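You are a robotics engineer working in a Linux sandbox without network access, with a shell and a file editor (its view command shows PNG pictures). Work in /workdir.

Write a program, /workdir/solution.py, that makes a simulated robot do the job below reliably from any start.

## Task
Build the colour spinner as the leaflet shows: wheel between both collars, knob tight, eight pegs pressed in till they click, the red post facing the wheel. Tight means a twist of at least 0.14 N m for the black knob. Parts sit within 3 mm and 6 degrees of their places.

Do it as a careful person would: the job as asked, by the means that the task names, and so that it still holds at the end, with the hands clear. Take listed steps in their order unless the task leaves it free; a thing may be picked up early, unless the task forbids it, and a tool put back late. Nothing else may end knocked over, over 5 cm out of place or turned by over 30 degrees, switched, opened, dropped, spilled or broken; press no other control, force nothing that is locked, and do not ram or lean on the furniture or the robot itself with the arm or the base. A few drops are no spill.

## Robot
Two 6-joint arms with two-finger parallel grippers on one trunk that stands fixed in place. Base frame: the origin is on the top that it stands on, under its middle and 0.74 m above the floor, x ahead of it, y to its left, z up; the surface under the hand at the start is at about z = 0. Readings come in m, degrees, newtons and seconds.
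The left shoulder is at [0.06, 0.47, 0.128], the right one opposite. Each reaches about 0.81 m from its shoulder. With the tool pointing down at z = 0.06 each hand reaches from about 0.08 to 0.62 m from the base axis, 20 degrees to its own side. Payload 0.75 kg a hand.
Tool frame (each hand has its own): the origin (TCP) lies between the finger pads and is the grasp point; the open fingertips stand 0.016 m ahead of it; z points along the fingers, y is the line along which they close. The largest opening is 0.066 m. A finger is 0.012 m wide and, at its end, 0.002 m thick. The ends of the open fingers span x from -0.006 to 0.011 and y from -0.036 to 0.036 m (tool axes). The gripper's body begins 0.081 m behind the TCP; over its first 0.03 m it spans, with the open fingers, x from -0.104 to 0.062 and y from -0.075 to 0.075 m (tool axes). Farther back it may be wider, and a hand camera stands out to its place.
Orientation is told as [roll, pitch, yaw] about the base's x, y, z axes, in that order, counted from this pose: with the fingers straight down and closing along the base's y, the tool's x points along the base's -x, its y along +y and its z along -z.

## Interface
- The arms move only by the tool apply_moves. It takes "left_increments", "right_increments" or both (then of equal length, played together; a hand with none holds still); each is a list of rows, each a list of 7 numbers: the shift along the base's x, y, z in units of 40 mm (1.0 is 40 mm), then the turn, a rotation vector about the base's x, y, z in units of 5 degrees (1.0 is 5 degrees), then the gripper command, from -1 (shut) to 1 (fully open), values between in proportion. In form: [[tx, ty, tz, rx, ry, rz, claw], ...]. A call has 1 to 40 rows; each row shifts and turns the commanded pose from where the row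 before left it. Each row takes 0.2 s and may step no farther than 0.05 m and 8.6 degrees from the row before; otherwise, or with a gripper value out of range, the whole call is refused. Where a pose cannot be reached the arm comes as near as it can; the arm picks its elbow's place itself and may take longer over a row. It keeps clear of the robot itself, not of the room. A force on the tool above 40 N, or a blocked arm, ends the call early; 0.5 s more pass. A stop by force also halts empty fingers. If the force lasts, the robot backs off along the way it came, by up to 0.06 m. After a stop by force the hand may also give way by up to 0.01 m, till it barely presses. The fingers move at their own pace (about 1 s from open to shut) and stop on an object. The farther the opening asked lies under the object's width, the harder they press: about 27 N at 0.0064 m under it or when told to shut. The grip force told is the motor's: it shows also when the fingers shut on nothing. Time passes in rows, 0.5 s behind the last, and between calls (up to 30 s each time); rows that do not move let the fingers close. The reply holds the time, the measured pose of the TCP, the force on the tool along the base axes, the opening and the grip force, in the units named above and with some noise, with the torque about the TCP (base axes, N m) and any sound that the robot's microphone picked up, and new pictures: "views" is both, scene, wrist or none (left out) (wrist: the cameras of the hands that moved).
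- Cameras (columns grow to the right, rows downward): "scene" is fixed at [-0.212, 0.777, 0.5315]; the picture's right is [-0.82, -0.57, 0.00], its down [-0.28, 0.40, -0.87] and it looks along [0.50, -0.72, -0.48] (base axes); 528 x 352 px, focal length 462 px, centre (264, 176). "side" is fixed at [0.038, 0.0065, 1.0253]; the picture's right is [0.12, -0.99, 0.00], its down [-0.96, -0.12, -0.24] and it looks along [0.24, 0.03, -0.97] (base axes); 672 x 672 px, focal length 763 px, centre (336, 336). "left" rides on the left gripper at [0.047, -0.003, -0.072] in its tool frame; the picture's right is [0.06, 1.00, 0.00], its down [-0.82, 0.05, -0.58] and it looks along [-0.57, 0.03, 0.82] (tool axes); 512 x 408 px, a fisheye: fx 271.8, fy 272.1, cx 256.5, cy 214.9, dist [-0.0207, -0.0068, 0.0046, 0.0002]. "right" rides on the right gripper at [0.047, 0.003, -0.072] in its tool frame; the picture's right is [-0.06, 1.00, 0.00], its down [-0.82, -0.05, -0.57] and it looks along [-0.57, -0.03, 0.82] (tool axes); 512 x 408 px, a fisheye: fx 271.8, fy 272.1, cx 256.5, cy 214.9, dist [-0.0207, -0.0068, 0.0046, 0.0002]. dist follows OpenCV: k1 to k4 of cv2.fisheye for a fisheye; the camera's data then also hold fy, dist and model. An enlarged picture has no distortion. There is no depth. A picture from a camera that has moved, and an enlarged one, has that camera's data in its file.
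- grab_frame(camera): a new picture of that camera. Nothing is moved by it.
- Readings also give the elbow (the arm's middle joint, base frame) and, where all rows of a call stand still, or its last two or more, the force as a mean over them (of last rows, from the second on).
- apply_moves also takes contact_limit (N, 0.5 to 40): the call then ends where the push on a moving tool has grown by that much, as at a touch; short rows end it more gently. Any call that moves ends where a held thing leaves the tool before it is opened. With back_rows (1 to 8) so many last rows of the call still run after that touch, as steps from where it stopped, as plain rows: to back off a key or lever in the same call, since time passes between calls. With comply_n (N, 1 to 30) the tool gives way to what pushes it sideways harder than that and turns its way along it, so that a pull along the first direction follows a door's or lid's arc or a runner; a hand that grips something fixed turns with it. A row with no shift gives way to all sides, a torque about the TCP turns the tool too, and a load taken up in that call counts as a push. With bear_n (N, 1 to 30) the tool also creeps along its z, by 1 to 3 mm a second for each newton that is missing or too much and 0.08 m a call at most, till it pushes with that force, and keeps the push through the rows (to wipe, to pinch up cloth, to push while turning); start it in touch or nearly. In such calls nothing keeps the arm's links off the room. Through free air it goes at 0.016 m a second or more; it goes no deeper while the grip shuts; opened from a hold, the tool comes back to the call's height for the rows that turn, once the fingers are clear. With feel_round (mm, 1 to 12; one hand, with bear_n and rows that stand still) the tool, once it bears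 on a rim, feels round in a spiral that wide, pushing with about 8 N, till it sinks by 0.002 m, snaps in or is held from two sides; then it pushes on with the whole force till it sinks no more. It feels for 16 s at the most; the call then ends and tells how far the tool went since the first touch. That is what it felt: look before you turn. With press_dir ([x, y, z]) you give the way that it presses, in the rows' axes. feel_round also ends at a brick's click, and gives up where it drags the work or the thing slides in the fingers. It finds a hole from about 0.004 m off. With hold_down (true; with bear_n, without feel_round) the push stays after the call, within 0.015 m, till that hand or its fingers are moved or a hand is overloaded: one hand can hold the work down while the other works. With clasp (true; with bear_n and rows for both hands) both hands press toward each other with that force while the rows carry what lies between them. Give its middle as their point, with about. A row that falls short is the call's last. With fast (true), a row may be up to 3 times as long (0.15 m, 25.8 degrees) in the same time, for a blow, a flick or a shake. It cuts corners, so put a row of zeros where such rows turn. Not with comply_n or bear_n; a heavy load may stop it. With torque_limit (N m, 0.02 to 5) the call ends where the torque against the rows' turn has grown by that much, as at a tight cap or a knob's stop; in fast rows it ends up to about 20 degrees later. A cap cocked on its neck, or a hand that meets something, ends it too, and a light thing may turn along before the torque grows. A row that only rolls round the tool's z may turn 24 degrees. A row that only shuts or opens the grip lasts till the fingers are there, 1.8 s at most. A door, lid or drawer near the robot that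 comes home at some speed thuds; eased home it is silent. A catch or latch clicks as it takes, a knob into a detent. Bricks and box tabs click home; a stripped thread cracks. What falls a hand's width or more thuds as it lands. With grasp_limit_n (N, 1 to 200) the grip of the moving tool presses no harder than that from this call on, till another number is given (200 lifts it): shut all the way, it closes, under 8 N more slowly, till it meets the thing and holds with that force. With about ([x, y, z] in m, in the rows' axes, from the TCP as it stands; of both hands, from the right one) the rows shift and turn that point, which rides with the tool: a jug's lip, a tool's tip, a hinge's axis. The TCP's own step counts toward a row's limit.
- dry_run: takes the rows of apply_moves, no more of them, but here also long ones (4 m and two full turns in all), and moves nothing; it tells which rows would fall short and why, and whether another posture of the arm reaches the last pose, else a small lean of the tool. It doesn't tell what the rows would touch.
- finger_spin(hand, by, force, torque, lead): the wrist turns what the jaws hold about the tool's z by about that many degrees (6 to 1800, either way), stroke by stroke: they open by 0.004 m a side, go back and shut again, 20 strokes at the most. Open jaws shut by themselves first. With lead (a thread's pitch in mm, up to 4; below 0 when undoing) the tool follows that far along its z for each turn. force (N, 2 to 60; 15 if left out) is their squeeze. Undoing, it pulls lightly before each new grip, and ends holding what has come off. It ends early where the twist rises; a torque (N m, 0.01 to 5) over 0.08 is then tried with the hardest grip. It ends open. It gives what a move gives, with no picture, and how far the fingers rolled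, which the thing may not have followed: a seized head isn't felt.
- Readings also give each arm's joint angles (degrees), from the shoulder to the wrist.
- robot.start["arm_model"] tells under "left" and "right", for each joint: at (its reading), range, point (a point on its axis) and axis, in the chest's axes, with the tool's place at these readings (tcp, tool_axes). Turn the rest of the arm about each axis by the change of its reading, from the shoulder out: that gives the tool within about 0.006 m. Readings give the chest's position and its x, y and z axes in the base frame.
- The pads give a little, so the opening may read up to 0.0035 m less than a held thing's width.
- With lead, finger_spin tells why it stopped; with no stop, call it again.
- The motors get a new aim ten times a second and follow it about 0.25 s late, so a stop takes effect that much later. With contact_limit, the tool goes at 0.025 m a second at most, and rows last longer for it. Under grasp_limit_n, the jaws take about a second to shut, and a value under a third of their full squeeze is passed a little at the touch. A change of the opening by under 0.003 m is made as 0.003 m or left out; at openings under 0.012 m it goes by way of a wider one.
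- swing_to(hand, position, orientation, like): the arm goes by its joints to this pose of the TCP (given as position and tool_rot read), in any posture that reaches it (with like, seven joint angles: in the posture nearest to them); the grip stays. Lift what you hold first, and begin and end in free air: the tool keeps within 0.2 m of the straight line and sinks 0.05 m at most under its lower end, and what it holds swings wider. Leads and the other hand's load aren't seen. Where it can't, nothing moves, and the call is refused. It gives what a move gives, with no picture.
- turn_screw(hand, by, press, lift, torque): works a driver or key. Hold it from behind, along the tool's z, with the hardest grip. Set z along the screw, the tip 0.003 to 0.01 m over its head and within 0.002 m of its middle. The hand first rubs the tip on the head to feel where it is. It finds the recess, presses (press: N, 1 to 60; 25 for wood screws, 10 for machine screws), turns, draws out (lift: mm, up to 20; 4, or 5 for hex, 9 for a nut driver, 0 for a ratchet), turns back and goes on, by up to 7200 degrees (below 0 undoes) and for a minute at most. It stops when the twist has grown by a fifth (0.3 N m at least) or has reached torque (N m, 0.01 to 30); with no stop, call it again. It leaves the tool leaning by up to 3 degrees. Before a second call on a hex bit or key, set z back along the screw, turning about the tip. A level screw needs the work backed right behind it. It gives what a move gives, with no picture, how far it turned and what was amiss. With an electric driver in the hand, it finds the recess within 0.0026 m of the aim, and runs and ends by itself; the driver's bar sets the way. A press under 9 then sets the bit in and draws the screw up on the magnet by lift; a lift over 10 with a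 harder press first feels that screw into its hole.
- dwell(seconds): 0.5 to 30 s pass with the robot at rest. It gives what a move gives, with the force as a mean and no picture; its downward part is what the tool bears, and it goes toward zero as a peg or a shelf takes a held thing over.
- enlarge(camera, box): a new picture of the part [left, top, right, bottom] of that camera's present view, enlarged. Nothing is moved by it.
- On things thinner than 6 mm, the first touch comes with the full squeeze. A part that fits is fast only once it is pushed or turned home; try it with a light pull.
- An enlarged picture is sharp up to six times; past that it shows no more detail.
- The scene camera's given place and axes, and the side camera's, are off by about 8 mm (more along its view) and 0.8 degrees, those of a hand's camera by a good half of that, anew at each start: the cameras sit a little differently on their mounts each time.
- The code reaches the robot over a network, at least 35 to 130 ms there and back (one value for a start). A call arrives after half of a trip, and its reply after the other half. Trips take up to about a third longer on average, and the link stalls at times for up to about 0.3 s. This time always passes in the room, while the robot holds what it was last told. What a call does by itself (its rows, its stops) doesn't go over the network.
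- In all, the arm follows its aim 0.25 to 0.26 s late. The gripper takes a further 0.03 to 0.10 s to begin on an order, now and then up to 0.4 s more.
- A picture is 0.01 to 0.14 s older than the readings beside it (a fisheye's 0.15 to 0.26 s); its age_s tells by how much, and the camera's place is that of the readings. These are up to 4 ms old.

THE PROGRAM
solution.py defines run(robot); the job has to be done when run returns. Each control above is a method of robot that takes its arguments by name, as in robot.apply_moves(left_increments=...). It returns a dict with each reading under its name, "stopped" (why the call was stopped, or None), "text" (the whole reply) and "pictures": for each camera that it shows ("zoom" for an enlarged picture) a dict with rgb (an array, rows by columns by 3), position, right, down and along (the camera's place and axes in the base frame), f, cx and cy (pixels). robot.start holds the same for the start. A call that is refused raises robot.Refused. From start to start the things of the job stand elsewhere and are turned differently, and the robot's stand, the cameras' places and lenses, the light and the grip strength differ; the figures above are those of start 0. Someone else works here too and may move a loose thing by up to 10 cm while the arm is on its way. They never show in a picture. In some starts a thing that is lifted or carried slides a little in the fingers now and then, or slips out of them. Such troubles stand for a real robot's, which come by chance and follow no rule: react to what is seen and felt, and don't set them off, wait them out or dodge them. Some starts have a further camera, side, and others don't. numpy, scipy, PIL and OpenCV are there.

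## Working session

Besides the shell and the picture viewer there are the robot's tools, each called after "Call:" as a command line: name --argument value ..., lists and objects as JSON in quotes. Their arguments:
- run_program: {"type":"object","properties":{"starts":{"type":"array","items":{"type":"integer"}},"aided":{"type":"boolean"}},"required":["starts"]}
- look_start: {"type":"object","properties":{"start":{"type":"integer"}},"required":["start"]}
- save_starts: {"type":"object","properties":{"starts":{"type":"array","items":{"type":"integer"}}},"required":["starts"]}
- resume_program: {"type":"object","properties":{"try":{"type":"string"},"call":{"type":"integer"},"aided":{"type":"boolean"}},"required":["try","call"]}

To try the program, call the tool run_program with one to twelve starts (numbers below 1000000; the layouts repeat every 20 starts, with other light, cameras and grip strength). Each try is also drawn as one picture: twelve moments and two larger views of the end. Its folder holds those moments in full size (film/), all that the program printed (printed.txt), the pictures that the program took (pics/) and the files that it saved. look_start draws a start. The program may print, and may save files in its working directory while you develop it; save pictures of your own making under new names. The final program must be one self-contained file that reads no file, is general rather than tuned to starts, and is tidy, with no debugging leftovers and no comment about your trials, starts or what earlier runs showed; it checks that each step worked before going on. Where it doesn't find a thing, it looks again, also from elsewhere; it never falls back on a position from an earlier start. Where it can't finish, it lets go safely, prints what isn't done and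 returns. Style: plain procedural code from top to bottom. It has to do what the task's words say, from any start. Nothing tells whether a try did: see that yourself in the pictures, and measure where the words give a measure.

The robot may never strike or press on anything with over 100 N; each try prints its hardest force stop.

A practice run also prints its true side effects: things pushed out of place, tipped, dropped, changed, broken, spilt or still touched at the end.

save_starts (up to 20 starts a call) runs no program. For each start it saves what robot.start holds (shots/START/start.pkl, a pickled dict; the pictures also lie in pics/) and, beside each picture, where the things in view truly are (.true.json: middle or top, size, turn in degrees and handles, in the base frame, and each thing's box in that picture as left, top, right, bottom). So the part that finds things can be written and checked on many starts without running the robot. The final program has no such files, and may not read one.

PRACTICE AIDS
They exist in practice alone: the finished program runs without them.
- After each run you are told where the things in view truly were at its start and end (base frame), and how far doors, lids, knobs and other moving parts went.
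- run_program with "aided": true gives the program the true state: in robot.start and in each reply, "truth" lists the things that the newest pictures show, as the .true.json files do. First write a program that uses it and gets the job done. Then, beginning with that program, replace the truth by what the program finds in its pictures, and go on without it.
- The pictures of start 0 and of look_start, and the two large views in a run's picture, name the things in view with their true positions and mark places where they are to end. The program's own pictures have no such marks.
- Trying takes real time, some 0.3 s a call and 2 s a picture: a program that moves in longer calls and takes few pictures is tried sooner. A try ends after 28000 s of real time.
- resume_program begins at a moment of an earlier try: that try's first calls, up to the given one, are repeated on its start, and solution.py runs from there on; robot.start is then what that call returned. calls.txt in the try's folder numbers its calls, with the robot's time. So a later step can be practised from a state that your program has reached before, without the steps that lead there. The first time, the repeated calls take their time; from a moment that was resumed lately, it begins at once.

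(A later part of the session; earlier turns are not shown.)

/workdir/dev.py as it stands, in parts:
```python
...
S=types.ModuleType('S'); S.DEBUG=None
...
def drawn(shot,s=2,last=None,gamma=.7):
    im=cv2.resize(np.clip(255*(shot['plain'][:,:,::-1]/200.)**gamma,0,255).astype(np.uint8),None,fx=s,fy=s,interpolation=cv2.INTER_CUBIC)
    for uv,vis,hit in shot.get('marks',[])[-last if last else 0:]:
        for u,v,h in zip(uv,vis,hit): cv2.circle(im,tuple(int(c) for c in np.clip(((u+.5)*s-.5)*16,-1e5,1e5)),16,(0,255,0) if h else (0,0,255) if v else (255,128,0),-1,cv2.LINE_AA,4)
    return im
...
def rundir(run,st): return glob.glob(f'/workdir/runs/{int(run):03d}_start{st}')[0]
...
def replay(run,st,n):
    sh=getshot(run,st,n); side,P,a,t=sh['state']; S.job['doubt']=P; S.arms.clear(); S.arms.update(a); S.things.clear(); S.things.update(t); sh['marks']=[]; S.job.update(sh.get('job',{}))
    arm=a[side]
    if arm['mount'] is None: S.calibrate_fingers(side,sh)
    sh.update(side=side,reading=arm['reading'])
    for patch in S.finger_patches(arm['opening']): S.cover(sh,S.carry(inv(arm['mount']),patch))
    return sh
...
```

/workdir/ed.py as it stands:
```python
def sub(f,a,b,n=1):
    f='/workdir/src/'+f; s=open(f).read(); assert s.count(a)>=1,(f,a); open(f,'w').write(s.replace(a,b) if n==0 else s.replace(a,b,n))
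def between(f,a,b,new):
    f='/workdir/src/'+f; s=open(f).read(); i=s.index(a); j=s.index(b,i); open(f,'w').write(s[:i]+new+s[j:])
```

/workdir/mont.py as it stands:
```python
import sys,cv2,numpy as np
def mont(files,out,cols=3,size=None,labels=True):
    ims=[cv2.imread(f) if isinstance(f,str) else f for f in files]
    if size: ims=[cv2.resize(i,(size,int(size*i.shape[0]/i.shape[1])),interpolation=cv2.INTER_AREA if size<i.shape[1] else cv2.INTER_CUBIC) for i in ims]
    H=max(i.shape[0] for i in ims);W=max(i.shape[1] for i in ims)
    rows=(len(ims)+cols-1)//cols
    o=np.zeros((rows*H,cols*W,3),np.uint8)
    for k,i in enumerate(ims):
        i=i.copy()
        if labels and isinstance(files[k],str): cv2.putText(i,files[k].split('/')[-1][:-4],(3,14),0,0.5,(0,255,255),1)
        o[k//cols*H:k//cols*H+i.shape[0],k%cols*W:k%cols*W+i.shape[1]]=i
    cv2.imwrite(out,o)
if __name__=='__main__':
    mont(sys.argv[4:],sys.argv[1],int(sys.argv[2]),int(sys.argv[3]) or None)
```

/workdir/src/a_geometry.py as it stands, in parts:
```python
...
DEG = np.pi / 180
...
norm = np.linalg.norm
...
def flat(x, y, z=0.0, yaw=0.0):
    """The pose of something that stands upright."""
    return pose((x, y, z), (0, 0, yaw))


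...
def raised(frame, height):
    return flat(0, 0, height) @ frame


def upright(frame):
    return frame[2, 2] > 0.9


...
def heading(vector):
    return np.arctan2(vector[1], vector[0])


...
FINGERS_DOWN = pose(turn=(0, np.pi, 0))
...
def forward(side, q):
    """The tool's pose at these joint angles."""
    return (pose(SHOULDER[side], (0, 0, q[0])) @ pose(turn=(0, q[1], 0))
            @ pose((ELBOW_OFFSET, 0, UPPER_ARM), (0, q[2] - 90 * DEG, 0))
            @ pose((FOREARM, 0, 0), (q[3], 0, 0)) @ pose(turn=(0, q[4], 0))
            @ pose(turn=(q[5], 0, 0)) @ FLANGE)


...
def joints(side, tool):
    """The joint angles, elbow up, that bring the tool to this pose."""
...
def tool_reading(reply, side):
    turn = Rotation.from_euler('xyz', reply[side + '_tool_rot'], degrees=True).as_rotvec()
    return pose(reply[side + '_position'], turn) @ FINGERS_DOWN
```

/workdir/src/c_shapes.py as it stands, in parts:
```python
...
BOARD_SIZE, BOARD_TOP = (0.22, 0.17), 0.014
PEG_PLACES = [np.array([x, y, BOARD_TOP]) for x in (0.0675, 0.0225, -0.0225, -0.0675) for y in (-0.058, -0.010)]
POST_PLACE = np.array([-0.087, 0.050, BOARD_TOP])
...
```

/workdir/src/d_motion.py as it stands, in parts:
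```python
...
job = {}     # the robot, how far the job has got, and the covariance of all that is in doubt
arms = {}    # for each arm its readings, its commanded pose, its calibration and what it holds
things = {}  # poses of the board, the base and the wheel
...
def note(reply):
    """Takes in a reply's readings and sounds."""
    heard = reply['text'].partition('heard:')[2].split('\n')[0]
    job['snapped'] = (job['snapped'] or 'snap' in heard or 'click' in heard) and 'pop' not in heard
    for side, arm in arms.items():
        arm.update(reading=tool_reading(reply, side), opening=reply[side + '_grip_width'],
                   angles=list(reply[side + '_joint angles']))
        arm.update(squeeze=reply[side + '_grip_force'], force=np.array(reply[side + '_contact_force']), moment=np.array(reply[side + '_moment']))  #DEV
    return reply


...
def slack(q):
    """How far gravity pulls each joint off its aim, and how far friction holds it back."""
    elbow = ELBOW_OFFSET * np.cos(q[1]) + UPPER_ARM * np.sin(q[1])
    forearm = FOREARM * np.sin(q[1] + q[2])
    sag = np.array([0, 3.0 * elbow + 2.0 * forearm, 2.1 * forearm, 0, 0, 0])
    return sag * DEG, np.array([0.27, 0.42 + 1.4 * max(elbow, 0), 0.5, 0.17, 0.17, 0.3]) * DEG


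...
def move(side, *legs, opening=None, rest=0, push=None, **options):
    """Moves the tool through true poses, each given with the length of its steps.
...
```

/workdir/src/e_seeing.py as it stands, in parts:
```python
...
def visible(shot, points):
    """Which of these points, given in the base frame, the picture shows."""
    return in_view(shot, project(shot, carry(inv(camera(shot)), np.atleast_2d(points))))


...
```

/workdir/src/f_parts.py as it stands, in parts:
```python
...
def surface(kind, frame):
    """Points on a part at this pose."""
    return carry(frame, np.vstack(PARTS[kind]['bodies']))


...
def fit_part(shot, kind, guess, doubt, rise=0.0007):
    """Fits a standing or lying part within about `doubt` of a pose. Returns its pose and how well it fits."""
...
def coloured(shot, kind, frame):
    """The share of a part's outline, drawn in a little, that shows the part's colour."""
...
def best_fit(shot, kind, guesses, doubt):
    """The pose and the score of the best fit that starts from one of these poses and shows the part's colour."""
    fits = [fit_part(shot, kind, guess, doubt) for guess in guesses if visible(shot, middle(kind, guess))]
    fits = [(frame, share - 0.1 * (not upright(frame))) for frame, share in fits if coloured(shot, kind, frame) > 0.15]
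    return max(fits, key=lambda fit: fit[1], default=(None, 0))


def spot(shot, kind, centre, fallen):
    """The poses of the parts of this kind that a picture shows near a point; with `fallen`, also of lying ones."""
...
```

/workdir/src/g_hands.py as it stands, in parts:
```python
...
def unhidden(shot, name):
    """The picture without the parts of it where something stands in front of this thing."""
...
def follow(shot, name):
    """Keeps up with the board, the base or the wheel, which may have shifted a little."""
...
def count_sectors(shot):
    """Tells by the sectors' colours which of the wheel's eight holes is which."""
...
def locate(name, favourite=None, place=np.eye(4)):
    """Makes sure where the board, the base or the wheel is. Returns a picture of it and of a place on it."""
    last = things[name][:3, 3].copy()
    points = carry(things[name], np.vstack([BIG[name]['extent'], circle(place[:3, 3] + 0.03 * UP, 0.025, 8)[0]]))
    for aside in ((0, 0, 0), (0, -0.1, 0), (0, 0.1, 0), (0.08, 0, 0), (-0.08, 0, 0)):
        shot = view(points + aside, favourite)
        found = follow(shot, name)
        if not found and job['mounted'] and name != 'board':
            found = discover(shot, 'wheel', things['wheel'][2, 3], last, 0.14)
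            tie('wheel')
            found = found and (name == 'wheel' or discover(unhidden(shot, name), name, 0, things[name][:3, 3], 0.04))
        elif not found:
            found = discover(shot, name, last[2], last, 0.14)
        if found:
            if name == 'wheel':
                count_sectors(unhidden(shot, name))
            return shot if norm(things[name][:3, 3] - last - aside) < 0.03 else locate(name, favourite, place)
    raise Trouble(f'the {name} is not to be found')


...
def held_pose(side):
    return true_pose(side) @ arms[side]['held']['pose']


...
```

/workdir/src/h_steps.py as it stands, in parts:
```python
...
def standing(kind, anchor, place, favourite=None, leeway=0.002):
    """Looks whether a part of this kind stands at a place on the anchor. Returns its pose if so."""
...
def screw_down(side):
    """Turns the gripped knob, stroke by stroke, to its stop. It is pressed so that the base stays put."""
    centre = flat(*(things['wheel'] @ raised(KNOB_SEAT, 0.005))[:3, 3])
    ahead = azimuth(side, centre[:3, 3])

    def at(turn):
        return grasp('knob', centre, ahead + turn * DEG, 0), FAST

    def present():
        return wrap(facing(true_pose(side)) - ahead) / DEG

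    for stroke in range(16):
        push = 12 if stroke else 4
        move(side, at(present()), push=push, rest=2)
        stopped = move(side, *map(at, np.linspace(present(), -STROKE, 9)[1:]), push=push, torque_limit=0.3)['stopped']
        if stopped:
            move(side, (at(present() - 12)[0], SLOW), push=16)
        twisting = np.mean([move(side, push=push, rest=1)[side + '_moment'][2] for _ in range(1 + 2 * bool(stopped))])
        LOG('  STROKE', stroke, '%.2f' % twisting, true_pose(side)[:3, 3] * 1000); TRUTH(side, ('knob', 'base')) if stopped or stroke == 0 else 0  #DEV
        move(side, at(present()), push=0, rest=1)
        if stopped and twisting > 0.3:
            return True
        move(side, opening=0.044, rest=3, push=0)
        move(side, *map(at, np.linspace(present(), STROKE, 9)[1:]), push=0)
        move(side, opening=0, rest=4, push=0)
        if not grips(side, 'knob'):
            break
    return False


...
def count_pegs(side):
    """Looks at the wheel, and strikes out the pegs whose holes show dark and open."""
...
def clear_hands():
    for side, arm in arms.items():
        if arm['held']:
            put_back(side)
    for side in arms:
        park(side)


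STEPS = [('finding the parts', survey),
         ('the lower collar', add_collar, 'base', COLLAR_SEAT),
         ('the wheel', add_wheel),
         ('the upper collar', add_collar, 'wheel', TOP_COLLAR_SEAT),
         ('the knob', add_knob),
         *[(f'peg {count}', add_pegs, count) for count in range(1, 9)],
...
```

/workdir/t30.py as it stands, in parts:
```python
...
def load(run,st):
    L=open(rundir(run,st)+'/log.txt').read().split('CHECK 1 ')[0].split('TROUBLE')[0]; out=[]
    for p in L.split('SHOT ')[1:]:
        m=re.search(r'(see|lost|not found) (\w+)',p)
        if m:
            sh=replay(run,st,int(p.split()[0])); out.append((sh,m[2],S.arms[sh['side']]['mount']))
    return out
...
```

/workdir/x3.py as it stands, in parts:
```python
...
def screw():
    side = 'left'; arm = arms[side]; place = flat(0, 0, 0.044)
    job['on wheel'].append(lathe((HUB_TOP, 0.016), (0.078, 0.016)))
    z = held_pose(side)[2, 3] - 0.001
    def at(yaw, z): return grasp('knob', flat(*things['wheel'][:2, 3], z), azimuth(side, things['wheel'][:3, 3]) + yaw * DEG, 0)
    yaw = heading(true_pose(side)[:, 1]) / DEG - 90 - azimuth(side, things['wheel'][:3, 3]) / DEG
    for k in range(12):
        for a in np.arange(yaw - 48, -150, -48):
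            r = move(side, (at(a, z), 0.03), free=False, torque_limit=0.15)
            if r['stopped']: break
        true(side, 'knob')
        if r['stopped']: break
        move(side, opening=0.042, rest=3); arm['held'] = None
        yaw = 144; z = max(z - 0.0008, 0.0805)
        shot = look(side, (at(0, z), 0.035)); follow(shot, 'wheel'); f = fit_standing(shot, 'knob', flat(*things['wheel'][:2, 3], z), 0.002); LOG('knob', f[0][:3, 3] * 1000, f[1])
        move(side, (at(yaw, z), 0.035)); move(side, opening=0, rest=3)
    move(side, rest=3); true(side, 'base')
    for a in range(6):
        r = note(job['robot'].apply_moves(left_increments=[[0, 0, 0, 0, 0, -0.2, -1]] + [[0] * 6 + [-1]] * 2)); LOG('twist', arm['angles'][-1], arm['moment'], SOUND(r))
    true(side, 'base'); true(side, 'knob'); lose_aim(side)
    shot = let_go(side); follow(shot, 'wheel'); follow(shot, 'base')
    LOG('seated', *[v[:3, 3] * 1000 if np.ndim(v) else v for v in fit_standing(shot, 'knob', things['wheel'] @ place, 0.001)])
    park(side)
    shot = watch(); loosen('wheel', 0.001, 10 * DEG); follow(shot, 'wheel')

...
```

```bash
cd /workdir && python3 - <<'E'
from ed import *
sub('g_hands.py','norm(things[name][:3, 3] - last - aside) < 0.03','norm(things[name][:3, 3] - last) < 0.03')
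s=open('dev.py').read()
s=s.replace("    return sh\nSTS","    S.job.setdefault('bare',set()); S.job.setdefault('left_at',None); S.job.setdefault('done',1)\n    for k in ('collar','knob','peg','post'): S.job.setdefault('loose',{}).setdefault(k,[])\n    return sh\nSTS")
open('dev.py','w').write(s)
E
grep -h "seated" runs/023_start*/log.txt | awk '{print $2, $(NF-1), $NF}' | sort | awk '{a[$1]=a[$1]" "$2"/"$3} END{for(k in a) print k, a[k]}'
cat > t31.py <<'E'
# spot() on the stored board views; knob on the empty stud; peg holes
from dev import *
import re,time
S.DEBUG=None
for st in (1,2,3,4,5,8,10,11,14,17):
    L=open(rundir(23,st)+'/log.txt').read(); n=0
    for p in L.split('SHOT ')[1:]:
        if '   spot' in p and 'see board' in p:
            n+=1
            if n%3!=1: continue
            sh=replay(23,st,int(p.split()[0])); S.LOG=lambda *a:0; S.job['bare']=set()
            ok=S.follow(sh,'board'); old={k:len(re.findall('spot '+k,p)) for k in S.job['loose']}
            out=[]; S.LOG=lambda *a: out.append(a); t=time.time()
            new={k:len(S.spot(sh,k,S.things['board'][:3,3],True)) for k in S.job['loose']}
            print(st,p.split()[0],ok,'same' if old==new else (old,new),'%.1f'%(time.time()-t),[(a[1],a[4].split(' ',1)[1],int(a[3][2]>.9)) for a in out if float(a[4].split()[1])<0.75 or float(a[4].split()[3])<0.5 or a[3][2]<.9])
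E
python3 t31.py
```

```text
the  not/seated not/seated
knob  0.79/0.90 0.81/0.92 0.81/0.92 0.83/0.94 0.85/1.00 0.88/1.00 0.92/1.00 0.94/0.90 1.00/0.92 1.00/0.96
post  0.00/0.00 0.00/0.00 0.00/0.00 0.00/0.00 0.00/0.00 0.00/0.00
collar  0.00/0.00 0.00/0.00 0.00/0.00 0.00/0.00 0.00/0.00 0.00/0.00 0.00/0.00 0.00/0.00 0.26/0.00 0.26/0.00 0.28/0.00 0.29/0.00 0.29/0.00 0.30/0.00 0.30/0.00 0.31/0.00 0.31/0.00 0.33/0.00 0.34/0.00 0.34/0.00 0.34/0.00 0.35/0.00 0.71/0.42 0.72/0.83 0.75/0.54 0.75/0.58 0.76/0.29 0.78/0.38 0.78/0.54 0.79/0.50 0.79/0.50 0.79/0.50 0.80/0.46 0.81/0.42 0.82/0.38 0.84/0.38 0.85/0.25 0.85/0.38 0.85/0.46 0.85/0.54 0.86/0.67 0.91/0.50 0.93/0.42 0.93/1.00
1 11 True same 0.5 [('peg', '0.52 col 0.58', 0)]
1 54 True same 0.1 [('peg', '0.73 col 0.62', 1)]
1 87 True same 0.1 []
1 102 True same 0.1 []
1 108 True same 0.1 []
1 115 True same 0.1 []
2 11 True same 0.1 []
2 55 True same 0.2 []
2 135 True same 0.1 []
3 12 True same 0.5 [('peg', '0.53 col 1.00', 0), ('peg', '0.46 col 0.83', 0)]
3 52 True same 0.4 [('peg', '0.54 col 0.17', 1), ('peg', '0.53 col 0.25', 0)]
3 84 True same 0.3 []
3 108 True ({'collar': 0, 'knob': 0, 'peg': 0, 'post': 1}, {'collar': 0, 'knob': 0, 'peg': 2, 'post': 1}) 0.4 [('peg', '0.69 col 0.38', 0), ('peg', '0.62 col 0.62', 0), ('peg', '0.59 col 0.58', 0)]
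3 131 True ({'collar': 0, 'knob': 0, 'peg': 1, 'post': 1}, {'collar': 0, 'knob': 0, 'peg': 2, 'post': 1}) 0.2 [('peg', '0.73 col 0.62', 0)]
3 154 True same 0.2 [('post', '0.72 col 0.69', 1)]
3 164 True ({'collar': 0, 'knob': 0, 'peg': 0, 'post': 1}, {'collar': 0, 'knob': 0, 'peg': 1, 'post': 1}) 0.3 [('peg', '0.60 col 0.88', 0)]
3 172 True same 0.3 [('peg', '0.47 col 0.71', 0), ('peg', '0.46 col 0.92', 0)]
4 11 True same 0.3 []
4 53 True same 0.1 []
4 89 True same 0.1 []
4 107 True ({'collar': 0, 'knob': 0, 'peg': 1, 'post': 1}, {'collar': 0, 'knob': 0, 'peg': 2, 'post': 1}) 0.3 [('peg', '0.82 col 0.38', 1), ('peg', '0.71 col 0.38', 0)]
4 137 True same 0.1 []
5 11 True same 0.1 [('post', '0.68 col 0.71', 1)]
5 41 True same 0.2 []
5 79 True same 0.2 [('post', '0.74 col 0.75', 1)]
5 105 True same 0.1 [('peg', '0.85 col 0.38', 1), ('post', '0.73 col 1.00', 1)]
5 131 True same 0.1 [('peg', '0.48 col 0.75', 1)]
5 157 True same 0.3 []
5 165 True same 0.2 []
5 177 True same 0.1 []
8 11 True same 0.2 []
8 56 True same 0.2 []
8 100 True same 0.2 []
8 165 True same 0.2 [('peg', '0.74 col 0.50', 1), ('peg', '0.85 col 0.46', 1)]
10 12 True same 0.7 []
10 53 True same 0.2 []
10 93 True same 0.2 []
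10 108 True same 0.1 []
10 113 True same 0.1 []
10 121 True same 0.1 []
11 11 True same 0.1 []
11 45 True same 0.3 []
14 13 True same 0.2 []
14 57 True same 0.1 []
17 11 True ({'collar': 2, 'knob': 1, 'peg': 4, 'post': 1}, {'collar': 2, 'knob': 1, 'peg': 5, 'post': 1}) 0.3 [('peg', '0.68 col 0.67', 0)]
17 52 True ({'collar': 0, 'knob': 0, 'peg': 4, 'post': 1}, {'collar': 0, 'knob': 0, 'peg': 5, 'post': 1}) 0.2 [('peg', '0.62 col 0.62', 0)]
17 93 True ({'collar': 0, 'knob': 0, 'peg': 1, 'post': 1}, {'collar': 0, 'knob': 0, 'peg': 2, 'post': 1}) 0.2 [('peg', '0.70 col 0.62', 0)]
```

```bash
cd /workdir && cat mont.py; cat > t32.py <<'E'
from dev import *
S.DEBUG=None; ims=[]
for st,n in ((3,108),(3,131),(17,11),(4,107)):
    sh=replay(23,st,n); S.LOG=lambda *a:0; S.follow(sh,'board'); S.LOG=print
    F=S.spot(sh,'peg',S.things['board'][:3,3],True); sh['marks']=[]
    S.DEBUG=dbg
    for f in F: S.fit_part(sh,'peg',f,0.001)
    S.DEBUG=None; sh['marks']=sh['marks'][1::2]
    ims.append(drawn(sh))
cv2.imwrite('v/a.png',np.vstack([np.hstack(ims[:2]),np.hstack(ims[2:])])[::1,::1])
E
python3 t32.py
```

```text
import sys,cv2,numpy as np
def mont(files,out,cols=3,size=None,labels=True):
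    ims=[cv2.imread(f) if isinstance(f,str) else f for f in files]
    if size: ims=[cv2.resize(i,(size,int(size*i.shape[0]/i.shape[1])),interpolation=cv2.INTER_AREA if size<i.shape[1] else cv2.INTER_CUBIC) for i in ims]
    H=max(i.shape[0] for i in ims);W=max(i.shape[1] for i in ims)
    rows=(len(ims)+cols-1)//cols
    o=np.zeros((rows*H,cols*W,3),np.uint8)
    for k,i in enumerate(ims):
        i=i.copy()
        if labels and isinstance(files[k],str): cv2.putText(i,files[k].split('/')[-1][:-4],(3,14),0,0.5,(0,255,255),1)
        o[k//cols*H:k//cols*H+i.shape[0],k%cols*W:k%cols*W+i.shape[1]]=i
    cv2.imwrite(out,o)
if __name__=='__main__':
    mont(sys.argv[4:],sys.argv[1],int(sys.argv[2]),int(sys.argv[3]) or None)
   spot peg [215.15 -53.18  21.41] [-0.73  0.69  0.  ] 136 0.69 col 0.38
   spot peg [244.41 -18.45  21.38] [-0.43  0.9   0.  ] 115 0.62 col 0.62
   spot peg [267.42  29.51  30.47] [-0.43  0.91  0.  ] 115 0.59 col 0.58
   spot peg [ 228.41 -161.86   22.72] [0. 0. 1.] -0 0.90 col 1.00
   spot peg [ 221.89 -122.86   21.35] [-0.62 -0.79  0.  ] -128 0.73 col 0.62
   spot peg [ 269.87 -200.35   21.93] [0. 0. 1.] 0 0.94 col 1.00
   spot peg [ 268.85 -155.32   21.94] [0. 0. 1.] 0 1.00 col 1.00
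   spot peg [ 267.96 -110.02   22.  ] [0. 0. 1.] -0 1.00 col 1.00
   spot peg [266.99 -65.    22.09] [0. 0. 1.] -0 0.79 col 0.67
   spot peg [ 216.76 -207.38   20.59] [-0.6 -0.8  0. ] -127 0.68 col 0.67
   spot peg [236.6  -66.39  22.11] [0. 0. 1.] -0 0.82 col 0.38
   spot peg [241.38 -17.57  20.55] [-0.74  0.67  0.  ] 138 0.71 col 0.38
```

View /workdir/v/a.png

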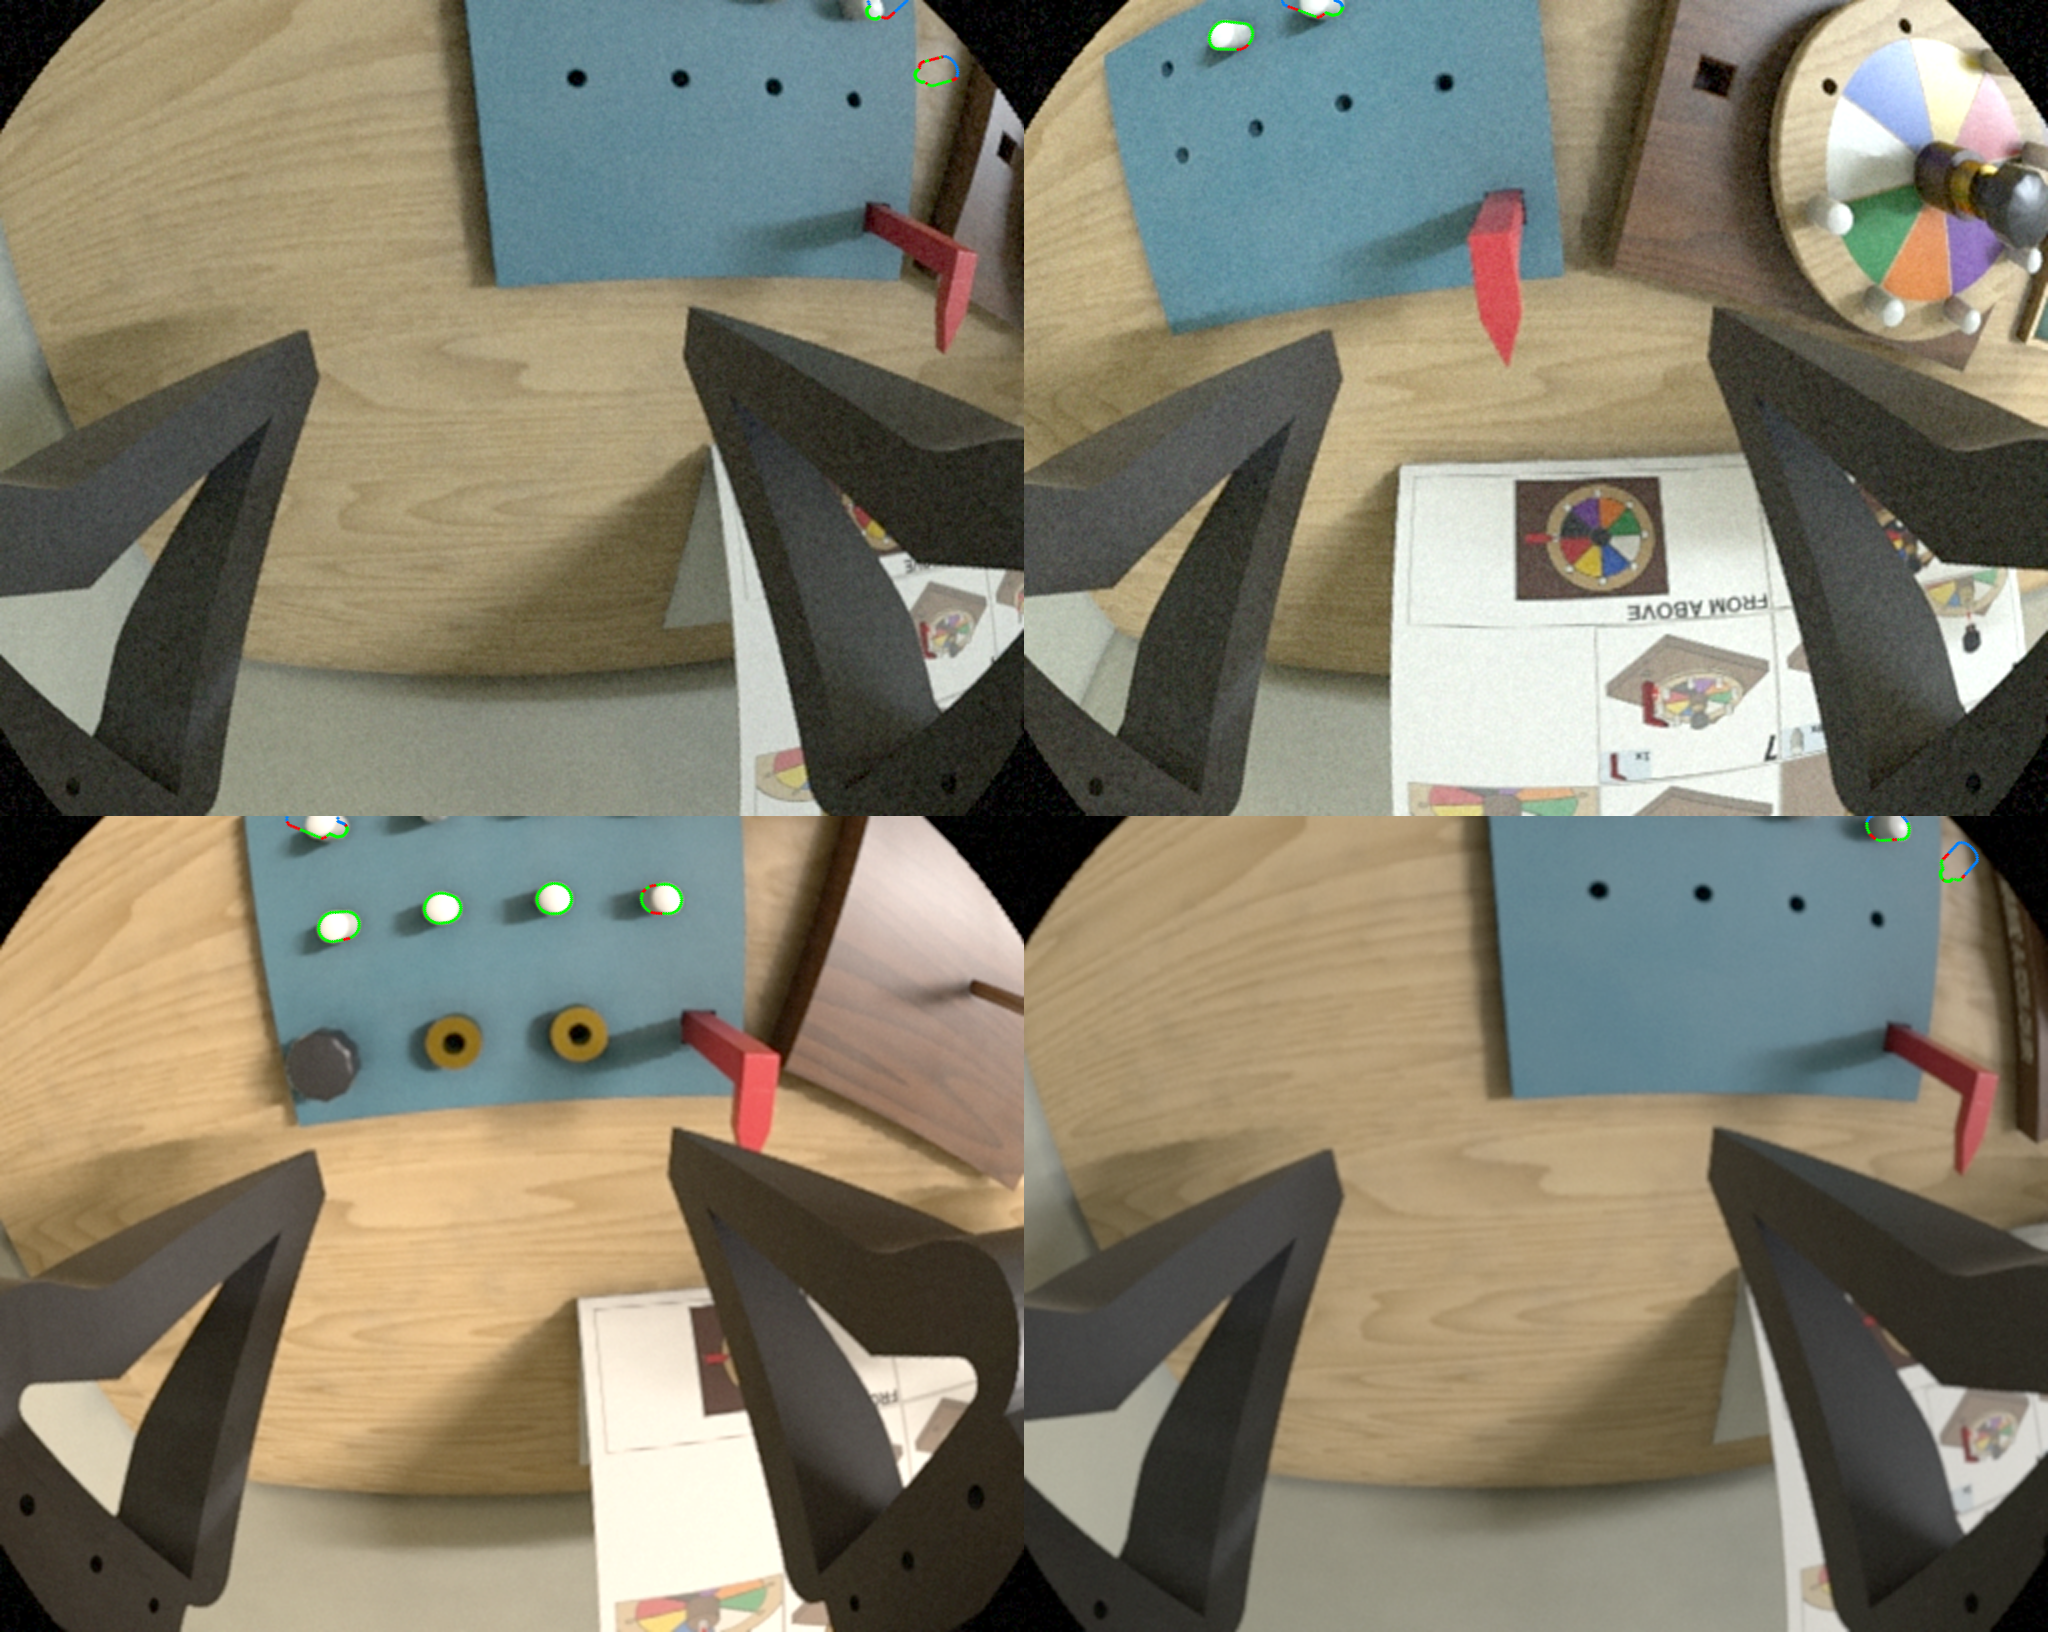

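```bash
cd /workdir && python3 - <<'E'
from ed import *
sub('f_parts.py','''    fits = [(frame, share - 0.1 * (not upright(frame))) for frame, share in fits if coloured(shot, kind, frame) > 0.15]
''','''    fits = [(frame, share - 0.1 * (not upright(frame))) for frame, share in fits
            if coloured(shot, kind, frame) > 0.15 and visible(shot, surface(kind, frame)).mean() > 0.95 - 0.3 * upright(frame)]
''')
E
python3 t31.py | grep -v "same .* \[\]" 
cat > t33.py <<'E'
# knob on the empty stud; peg holes
from dev import *
import re,time
S.DEBUG=None
for st in (1,2,3,4,5,8,10,11,14,17):
    L=open(rundir(23,st)+'/log.txt').read()
    if 'CHECK 4 ' not in L: continue
    n=int(L.split('CHECK 4 ')[1].split('SHOT ')[1].split()[0])
    sh=replay(23,st,n); S.LOG=lambda *a:0; S.follow(sh,'wheel'); S.locate=lambda *a:sh; S.LOG=print
    print(st,end=' '); S.standing('knob','wheel',raised(S.KNOB_SEAT,0.004),'left',0.005)
    n=int(L.split('CHECK 5 ')[0].split('SHOT ')[-1].split()[0])
    sh=replay(23,st,n); S.LOG=lambda *a:0; S.follow(sh,'wheel'); S.LOG=print
    print(st,end=' '); S.standing('knob','wheel',raised(S.KNOB_SEAT,0.004),'left',0.005)
R={True:[],False:[]}
for st in (1,2,3,4,5,8,10,11,14,17):
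    L=open(rundir(23,st)+'/log.txt').read().split('CHECK 5 ')[-1].split('TROUBLE')[0]
    for p in L.split('SHOT ')[1:]:
        if 'sectors' in p:
            sh=replay(23,st,int(p.split()[0])); S.LOG=lambda *a:0; S.follow(sh,'wheel'); S.count_sectors(S.unhidden(sh,'wheel')); real=list(S.job['pegs']); S.job['pegs']=list(range(8))
            S.LOG=lambda *a: R[a[1] in real].append([*map(float,a[2].split()),a[1] in S.job['pegs']]); S.count_pegs('right')
            if sorted(real)!=S.job['pegs']: print(st,p.split()[0],real,S.job['pegs'])
for k in R: print(k,len(R[k]),np.percentile(np.array(R[k]),[0,5,50,95,100],axis=0).T[:2])
E
python3 t33.py
```

```text
1 11 True same 0.5 [('peg', '0.52 col 0.58', 0)]
1 54 True same 0.1 [('peg', '0.73 col 0.62', 1)]
2 11 True ({'collar': 2, 'knob': 1, 'peg': 6, 'post': 1}, {'collar': 2, 'knob': 1, 'peg': 5, 'post': 1}) 0.2 []
3 12 True same 0.5 [('peg', '0.53 col 1.00', 0), ('peg', '0.46 col 0.83', 0)]
3 52 True same 0.4 [('peg', '0.54 col 0.17', 1), ('peg', '0.53 col 0.25', 0)]
3 108 True same 0.4 [('peg', '0.48 col 0.79', 0)]
3 154 True same 0.1 [('post', '0.72 col 0.69', 1)]
3 164 True same 0.2 [('peg', '0.49 col 0.62', 0)]
3 172 True same 0.3 [('peg', '0.46 col 0.92', 0)]
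4 107 True same 0.2 [('peg', '0.82 col 0.38', 1)]
5 11 True same 0.1 [('post', '0.68 col 0.71', 1)]
5 79 True same 0.2 [('post', '0.74 col 0.75', 1)]
5 105 True same 0.1 [('peg', '0.85 col 0.38', 1), ('post', '0.73 col 1.00', 1)]
5 131 True same 0.1 [('peg', '0.48 col 0.75', 1)]
5 177 True ({'collar': 0, 'knob': 0, 'peg': 1, 'post': 1}, {'collar': 0, 'knob': 0, 'peg': 0, 'post': 1}) 0.2 []
8 165 True same 0.1 [('peg', '0.74 col 0.50', 1), ('peg', '0.85 col 0.46', 1)]
1    seated knob [ 1.11  0.22 -0.14] 0.00 0.06
1    seated knob [-0.17  0.13 -1.08] 0.85 1.00
2    seated knob [ 0.91 -0.02 -1.52] 0.00 0.00
2    seated knob [-0.39  0.12 -0.76] 0.92 0.92
3    seated knob [-0.18 -0.01  0.26] 0.00 0.00
3    seated knob [ 0.26  0.04 -1.67] 0.92 0.92
4    seated knob [-0.05  0.03  0.26] 0.00 0.00
4    seated knob [-0.21  0.08 -1.48] 0.96 0.96
5    seated knob [-0.02  0.12 -0.48] 0.00 0.04
5    seated knob [-0.22  0.14 -2.17] 0.90 1.00
8    seated knob [0.37 0.4  0.27] 0.00 0.00
8    seated knob [-0.37  0.   -1.23] 0.94 0.94
10    seated knob [-0.11 -0.07 -2.25] 0.00 0.02
10    seated knob [-0.16  0.48 -1.16] 0.96 1.00
11    seated knob [ 0.08 -0.04  1.18] 0.00 0.00
11    seated knob [-0.6   0.05 -1.48] 0.96 0.90
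14    seated knob [ 0.56  0.53 -0.42] 0.00 0.00
14    seated knob [0.03 0.07 1.49] 0.00 0.46
17    seated knob [ 0.31 -0.14 -0.36] 0.00 0.00
17    seated knob [-0.24  0.19 -1.12] 1.00 0.92
1 53 [] [2, 5, 6, 7]
1 62 [2] [2, 6]
1 64 [2] [2, 5, 6]
1 72 [2, 1] [1, 2, 5]
1 74 [2, 1] [1, 2, 4, 5]
1 84 [2, 1, 0] [0, 1, 2, 4, 5]
1 86 [2, 1, 0] [0, 1, 2, 3, 4]
1 95 [2, 1, 0, 7] [0, 1, 2, 3, 4, 7]
1 97 [2, 1, 0, 7] [0, 1, 2, 3, 6, 7]
2 54 [] [2]
3 51 [] [2, 5]
3 60 [7] [2, 5, 7]
3 69 [7, 6] [2, 5, 6, 7]
3 71 [7, 6] [2, 6, 7]
3 73 [7, 6] [1, 6, 7]
3 81 [7, 6, 5] [1, 5, 6, 7]
3 83 [7, 6, 5] [0, 5, 6, 7]
3 93 [7, 6, 5, 4] [0, 4, 5, 6, 7]
3 95 [7, 6, 5, 4] [2, 4, 5, 6, 7]
3 103 [7, 6, 5, 4, 3] [2, 3, 4, 5, 6, 7]
4 52 [] [2, 3, 5]
4 64 [7] [2, 3, 5, 7]
4 74 [7, 6] [2, 3, 5, 6, 7]
4 76 [7, 6] [1, 3, 6, 7]
4 86 [7, 6, 5] [1, 5, 6, 7]
4 88 [7, 6, 5] [0, 2, 5, 6, 7]
5 55 [] [2]
5 65 [6] [2, 6]
5 67 [6] [1, 6]
5 76 [6, 5] [1, 5, 6]
5 78 [6, 5] [0, 5, 6]
5 88 [6, 5, 4] [0, 4, 5, 6]
5 90 [6, 5, 4] [2, 4, 5, 6, 7]
5 100 [6, 5, 4, 3] [2, 3, 4, 5, 6, 7]
5 115 [6, 5, 4, 3, 2] [1, 2, 3, 4, 5, 6]
8 55 [] [2]
8 65 [6] [2, 6]
8 67 [6] [1, 6]
8 86 [6, 5] [1, 5, 6]
8 88 [6, 5] [0, 5, 6]
8 97 [6, 5, 4] [0, 4, 5, 6]
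8 99 [6, 5, 4] [2, 4, 5, 6, 7]
10 52 [] [2]
10 68 [6] [2, 6]
10 70 [6] [1, 6]
10 79 [6, 5] [1, 5, 6]
10 81 [6, 5] [0, 5, 6]
10 90 [6, 5, 4] [0, 4, 5, 6]
10 92 [6, 5, 4] [2, 4, 5, 6, 7]
10 101 [6, 5, 4, 3] [2, 3, 4, 5, 6, 7]
11 54 [] [3, 5]
17 51 [] [3]
17 59 [7] [3, 7]
17 61 [7] [2, 7]
17 74 [7, 6] [2, 4, 6, 7]
17 76 [7, 6] [1, 6, 7]
17 90 [7, 6, 5] [1, 5, 6, 7]
17 92 [7, 6, 5] [0, 5, 6, 7]
True 162 [[-0.22 -0.04  0.1   0.24  0.33]
 [ 0.    0.01  0.42  0.62  0.88]]
False 374 [[-0.38  0.01  1.15  1.86  2.61]
 [ 0.    0.    0.    0.3   0.67]]
```

```bash
cd /workdir && grep -a "CHECK\|TROUBLE" runs/023_start14/log.txt | tr '\n' ';'; cat > fake.py <<'E'
# kinematic stand-in for the robot, to catch plain programming errors
from dev import *
class Fake:
    class Refused(Exception): pass
    def __init__(s): s.n=0; s.start={}; s.rows=0
    def reply(s,text=''):
        r=dict(text=text,stopped=None,clock=s.rows*.2)
        for side,a in S.arms.items():
            q=joints(side,a['command']); sag,fr=slack(q); q=q+sag-a['way']*fr-a['bias']; T=forward(side,q)
            r.update({side+'_position':T[:3,3],side+'_tool_rot':Rotation.from_matrix((T@FINGERS_DOWN)[:3,:3]).as_euler('xyz',degrees=True),side+'_grip_width':max(a['asked'],s.width),side+'_grip_force':0,side+'_joint angles':q/DEG,side+'_contact_force':[0,0,0],side+'_moment':[0,0,0.5]})
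        return r
    def apply_moves(s,**k):
        rows=np.array(k.get('left_increments') or k.get('right_increments')); assert len(rows)<=40 and norm(rows[:,:3],axis=1).max()<=1.25 and norm(rows[:,3:6],axis=1).max()<=1.72; s.rows+=len(rows)+2.5; s.n+=1
        r=s.reply(s.text)
        if 'torque_limit' in k: r['stopped']='torque'
        return r
    def swing_to(s,**k): return s.reply()
    width=0.0115; text='heard: snap'
def setup(run,st,done,quiet=True):
    sh=replay(run,st,1); lens={key: sh[key] for key in ('f', 'fy', 'cx', 'cy', 'dist', 'free')}
    for f in sorted(glob.glob(rundir(run,st)+'/state*.pkl')):
        j,a,t,n=pickle.load(open(f,'rb'))
        if j['done']==done: break
    S.job.update(j,robot=Fake(),bare=set(),left_at=None,snapped=False,loose={k:[] for k in ('collar','knob','peg','post')}); S.arms.update(a); S.things.update(t)
    for a in S.arms.values(): a['lens']=lens
    S.SOUND=lambda r:''; S.TRUTH=lambda *a:0; S.CHECK=print
    S.LOG=lambda *a: None if quiet and a[0].startswith(('  move','  PRESS','  LAND','   hover','   pick')) else print(*a)
    S.look=lambda side,*legs,opening=None: (S.move(side,*legs,opening=opening,rest=3),{'side':side})[1]
    S.follow=lambda *a:True; S.see_held=lambda *a:None; S.refit=lambda shot,kind,part,d:part; S.count_sectors=lambda *a:0; S.unhidden=lambda s,n:s
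    S.visible=lambda s,p:np.ones(1,bool); S.grips=lambda *a:True; S.count_pegs=lambda side:S.locate('wheel',side)
    B=S.things['board']
    W={'peg':[B@flat(*p) for p in PEG_PLACES],'collar':[B@flat(x,0.05,BOARD_TOP) for x in (-0.03,0.024)],'knob':[B@flat(0.082,0.05,BOARD_TOP)],'post':[B@flat(*POST_PLACE,90*DEG)]}
    for k in W: W[k]=[flat(*f[:3,3],heading(f[:,0])) for f in W[k]]
    S.spot=lambda shot,kind,c,h: list(W[kind])
    if not hasattr(S,'pick0'): S.pick0,S.let0=S.pick,S.let_go
    def pick(kind,way):
        if kind in W: W[kind][:]=[f for f in W[kind] if f is not way['part']]
        S.pick0(kind,way)
    def let_go(side,*a):
        h=S.arms[side]['held']
        if h and h['way'].get('relay'): f=S.held_pose(side); W[h['kind']].append(flat(*f[:3,3],heading(f[:,0])))
        S.let0(side,*a)
    S.pick,S.let_go=pick,let_go
    flip=[0]
    def standing(kind,anchor,place,fav=None,leeway=0):
        S.locate(anchor,fav,place); flip[0]^=1; return [] if flip[0] else [1]
    S.standing=standing
    return W
E
cat > t28.py <<'E'
from fake import *
import time
for st in map(int,sys.argv[1:]):
    W=setup(23,st,1); t=time.time(); print('=====',st,S.things['base'][:2,3],heading(S.things['base'][:,0])/DEG)
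    for step in S.STEPS[1:]:
        step[1](*step[2:]); S.job.update(done=S.job['done']+1,left_at=None); print('--',step[0],'%.0f s'%(S.job['robot'].rows*.2),S.job['robot'].n,'cpu %.1f'%(time.time()-t))
    S.clear_hands()
E
python3 t28.py 1 2>&1 | tail -70
```

```text
CHECK 0 call 2;CHECK 1 call 13;CHECK 2 call 27;TROUBLE the left arm was stopped;CHECK 3 call 64;CHECK 4 call 79;CHECK 5 call 176;TROUBLE the peg is not seen in the fingers;TROUBLE the peg is not seen in the fingers;TROUBLE the peg is not seen in the fingers;TROUBLE the peg does not snap in;TROUBLE the peg is not seen in the fingers;fingers right [ 4.94  2.63 -5.07] 1.0
===== 1 [0.25 0.13] 11.09317084419265
PICK collar right lean 25 spin 180 yaw -269 merit 0.88 
   putting 0.96
-- the lower collar 39 s 14 cpu 0.4
PICK wheel left lean 0 spin 135 yaw -10 merit 0.99 
   putting 0.99
-- the wheel 89 s 33 cpu 0.8
PICK collar right lean 25 spin 180 yaw -269 merit 0.89 
   putting 0.97
-- the upper collar 125 s 47 cpu 1.2
PICK knob right lean 15 spin 135 yaw 46 merit 0.89 relay
   putting 1.00
PICK knob left lean 0 spin 0 yaw -60 merit 0.99 
   putting 0.99
STOP torque 
  STROKE 0 0.50 [230.05 135.74  93.57]
-- the knob 206 s 79 cpu 3.5
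PICK peg right lean 10 spin 150 yaw 61 merit 0.97 
   putting 0.97
SNAP [0. 0.]
-- peg 1 241 s 93 cpu 3.9
TURN right 44.06028347894856 15
PICK peg right lean 15 spin 135 yaw 46 merit 0.98 
   putting 0.98
SNAP [0. 0.]
-- peg 2 282 s 110 cpu 4.3
TURN right 45.0 15
PICK peg right lean 15 spin 150 yaw 61 merit 0.98 
   putting 0.98
SNAP [0. 0.]
-- peg 3 322 s 127 cpu 4.8
TURN right 45.0 15
PICK peg right lean 15 spin 150 yaw 61 merit 0.98 
   putting 0.98
SNAP [0. 0.]
-- peg 4 364 s 144 cpu 5.2
TURN right 45.0 15
PICK peg right lean 15 spin 150 yaw 61 merit 0.98 
   putting 0.98
SNAP [0. 0.]
-- peg 5 404 s 161 cpu 5.7
TURN right 45.0 15
PICK peg right lean 15 spin 150 yaw 61 merit 0.98 
   putting 0.98
SNAP [0. 0.]
-- peg 6 445 s 178 cpu 6.2
TURN right 45.0 15
PICK peg right lean 15 spin 165 yaw 76 merit 0.98 
   putting 0.98
SNAP [0. 0.]
-- peg 7 486 s 195 cpu 6.8
TURN right 45.0 15
PICK peg right lean 20 spin 150 yaw 61 merit 0.97 
   putting 0.97
SNAP [0. 0.]
-- peg 8 528 s 213 cpu 7.4
PICK post left lean 30 spin 0 yaw 1 merit 0.85 
   putting 0.85
  POST 8 [ 3.6   7.42 -9.97] [0 0 0]
  POST 14 [  6.2   13.01 -17.14] [0 0 0]
-- the red post 579 s 231 cpu 7.6
```

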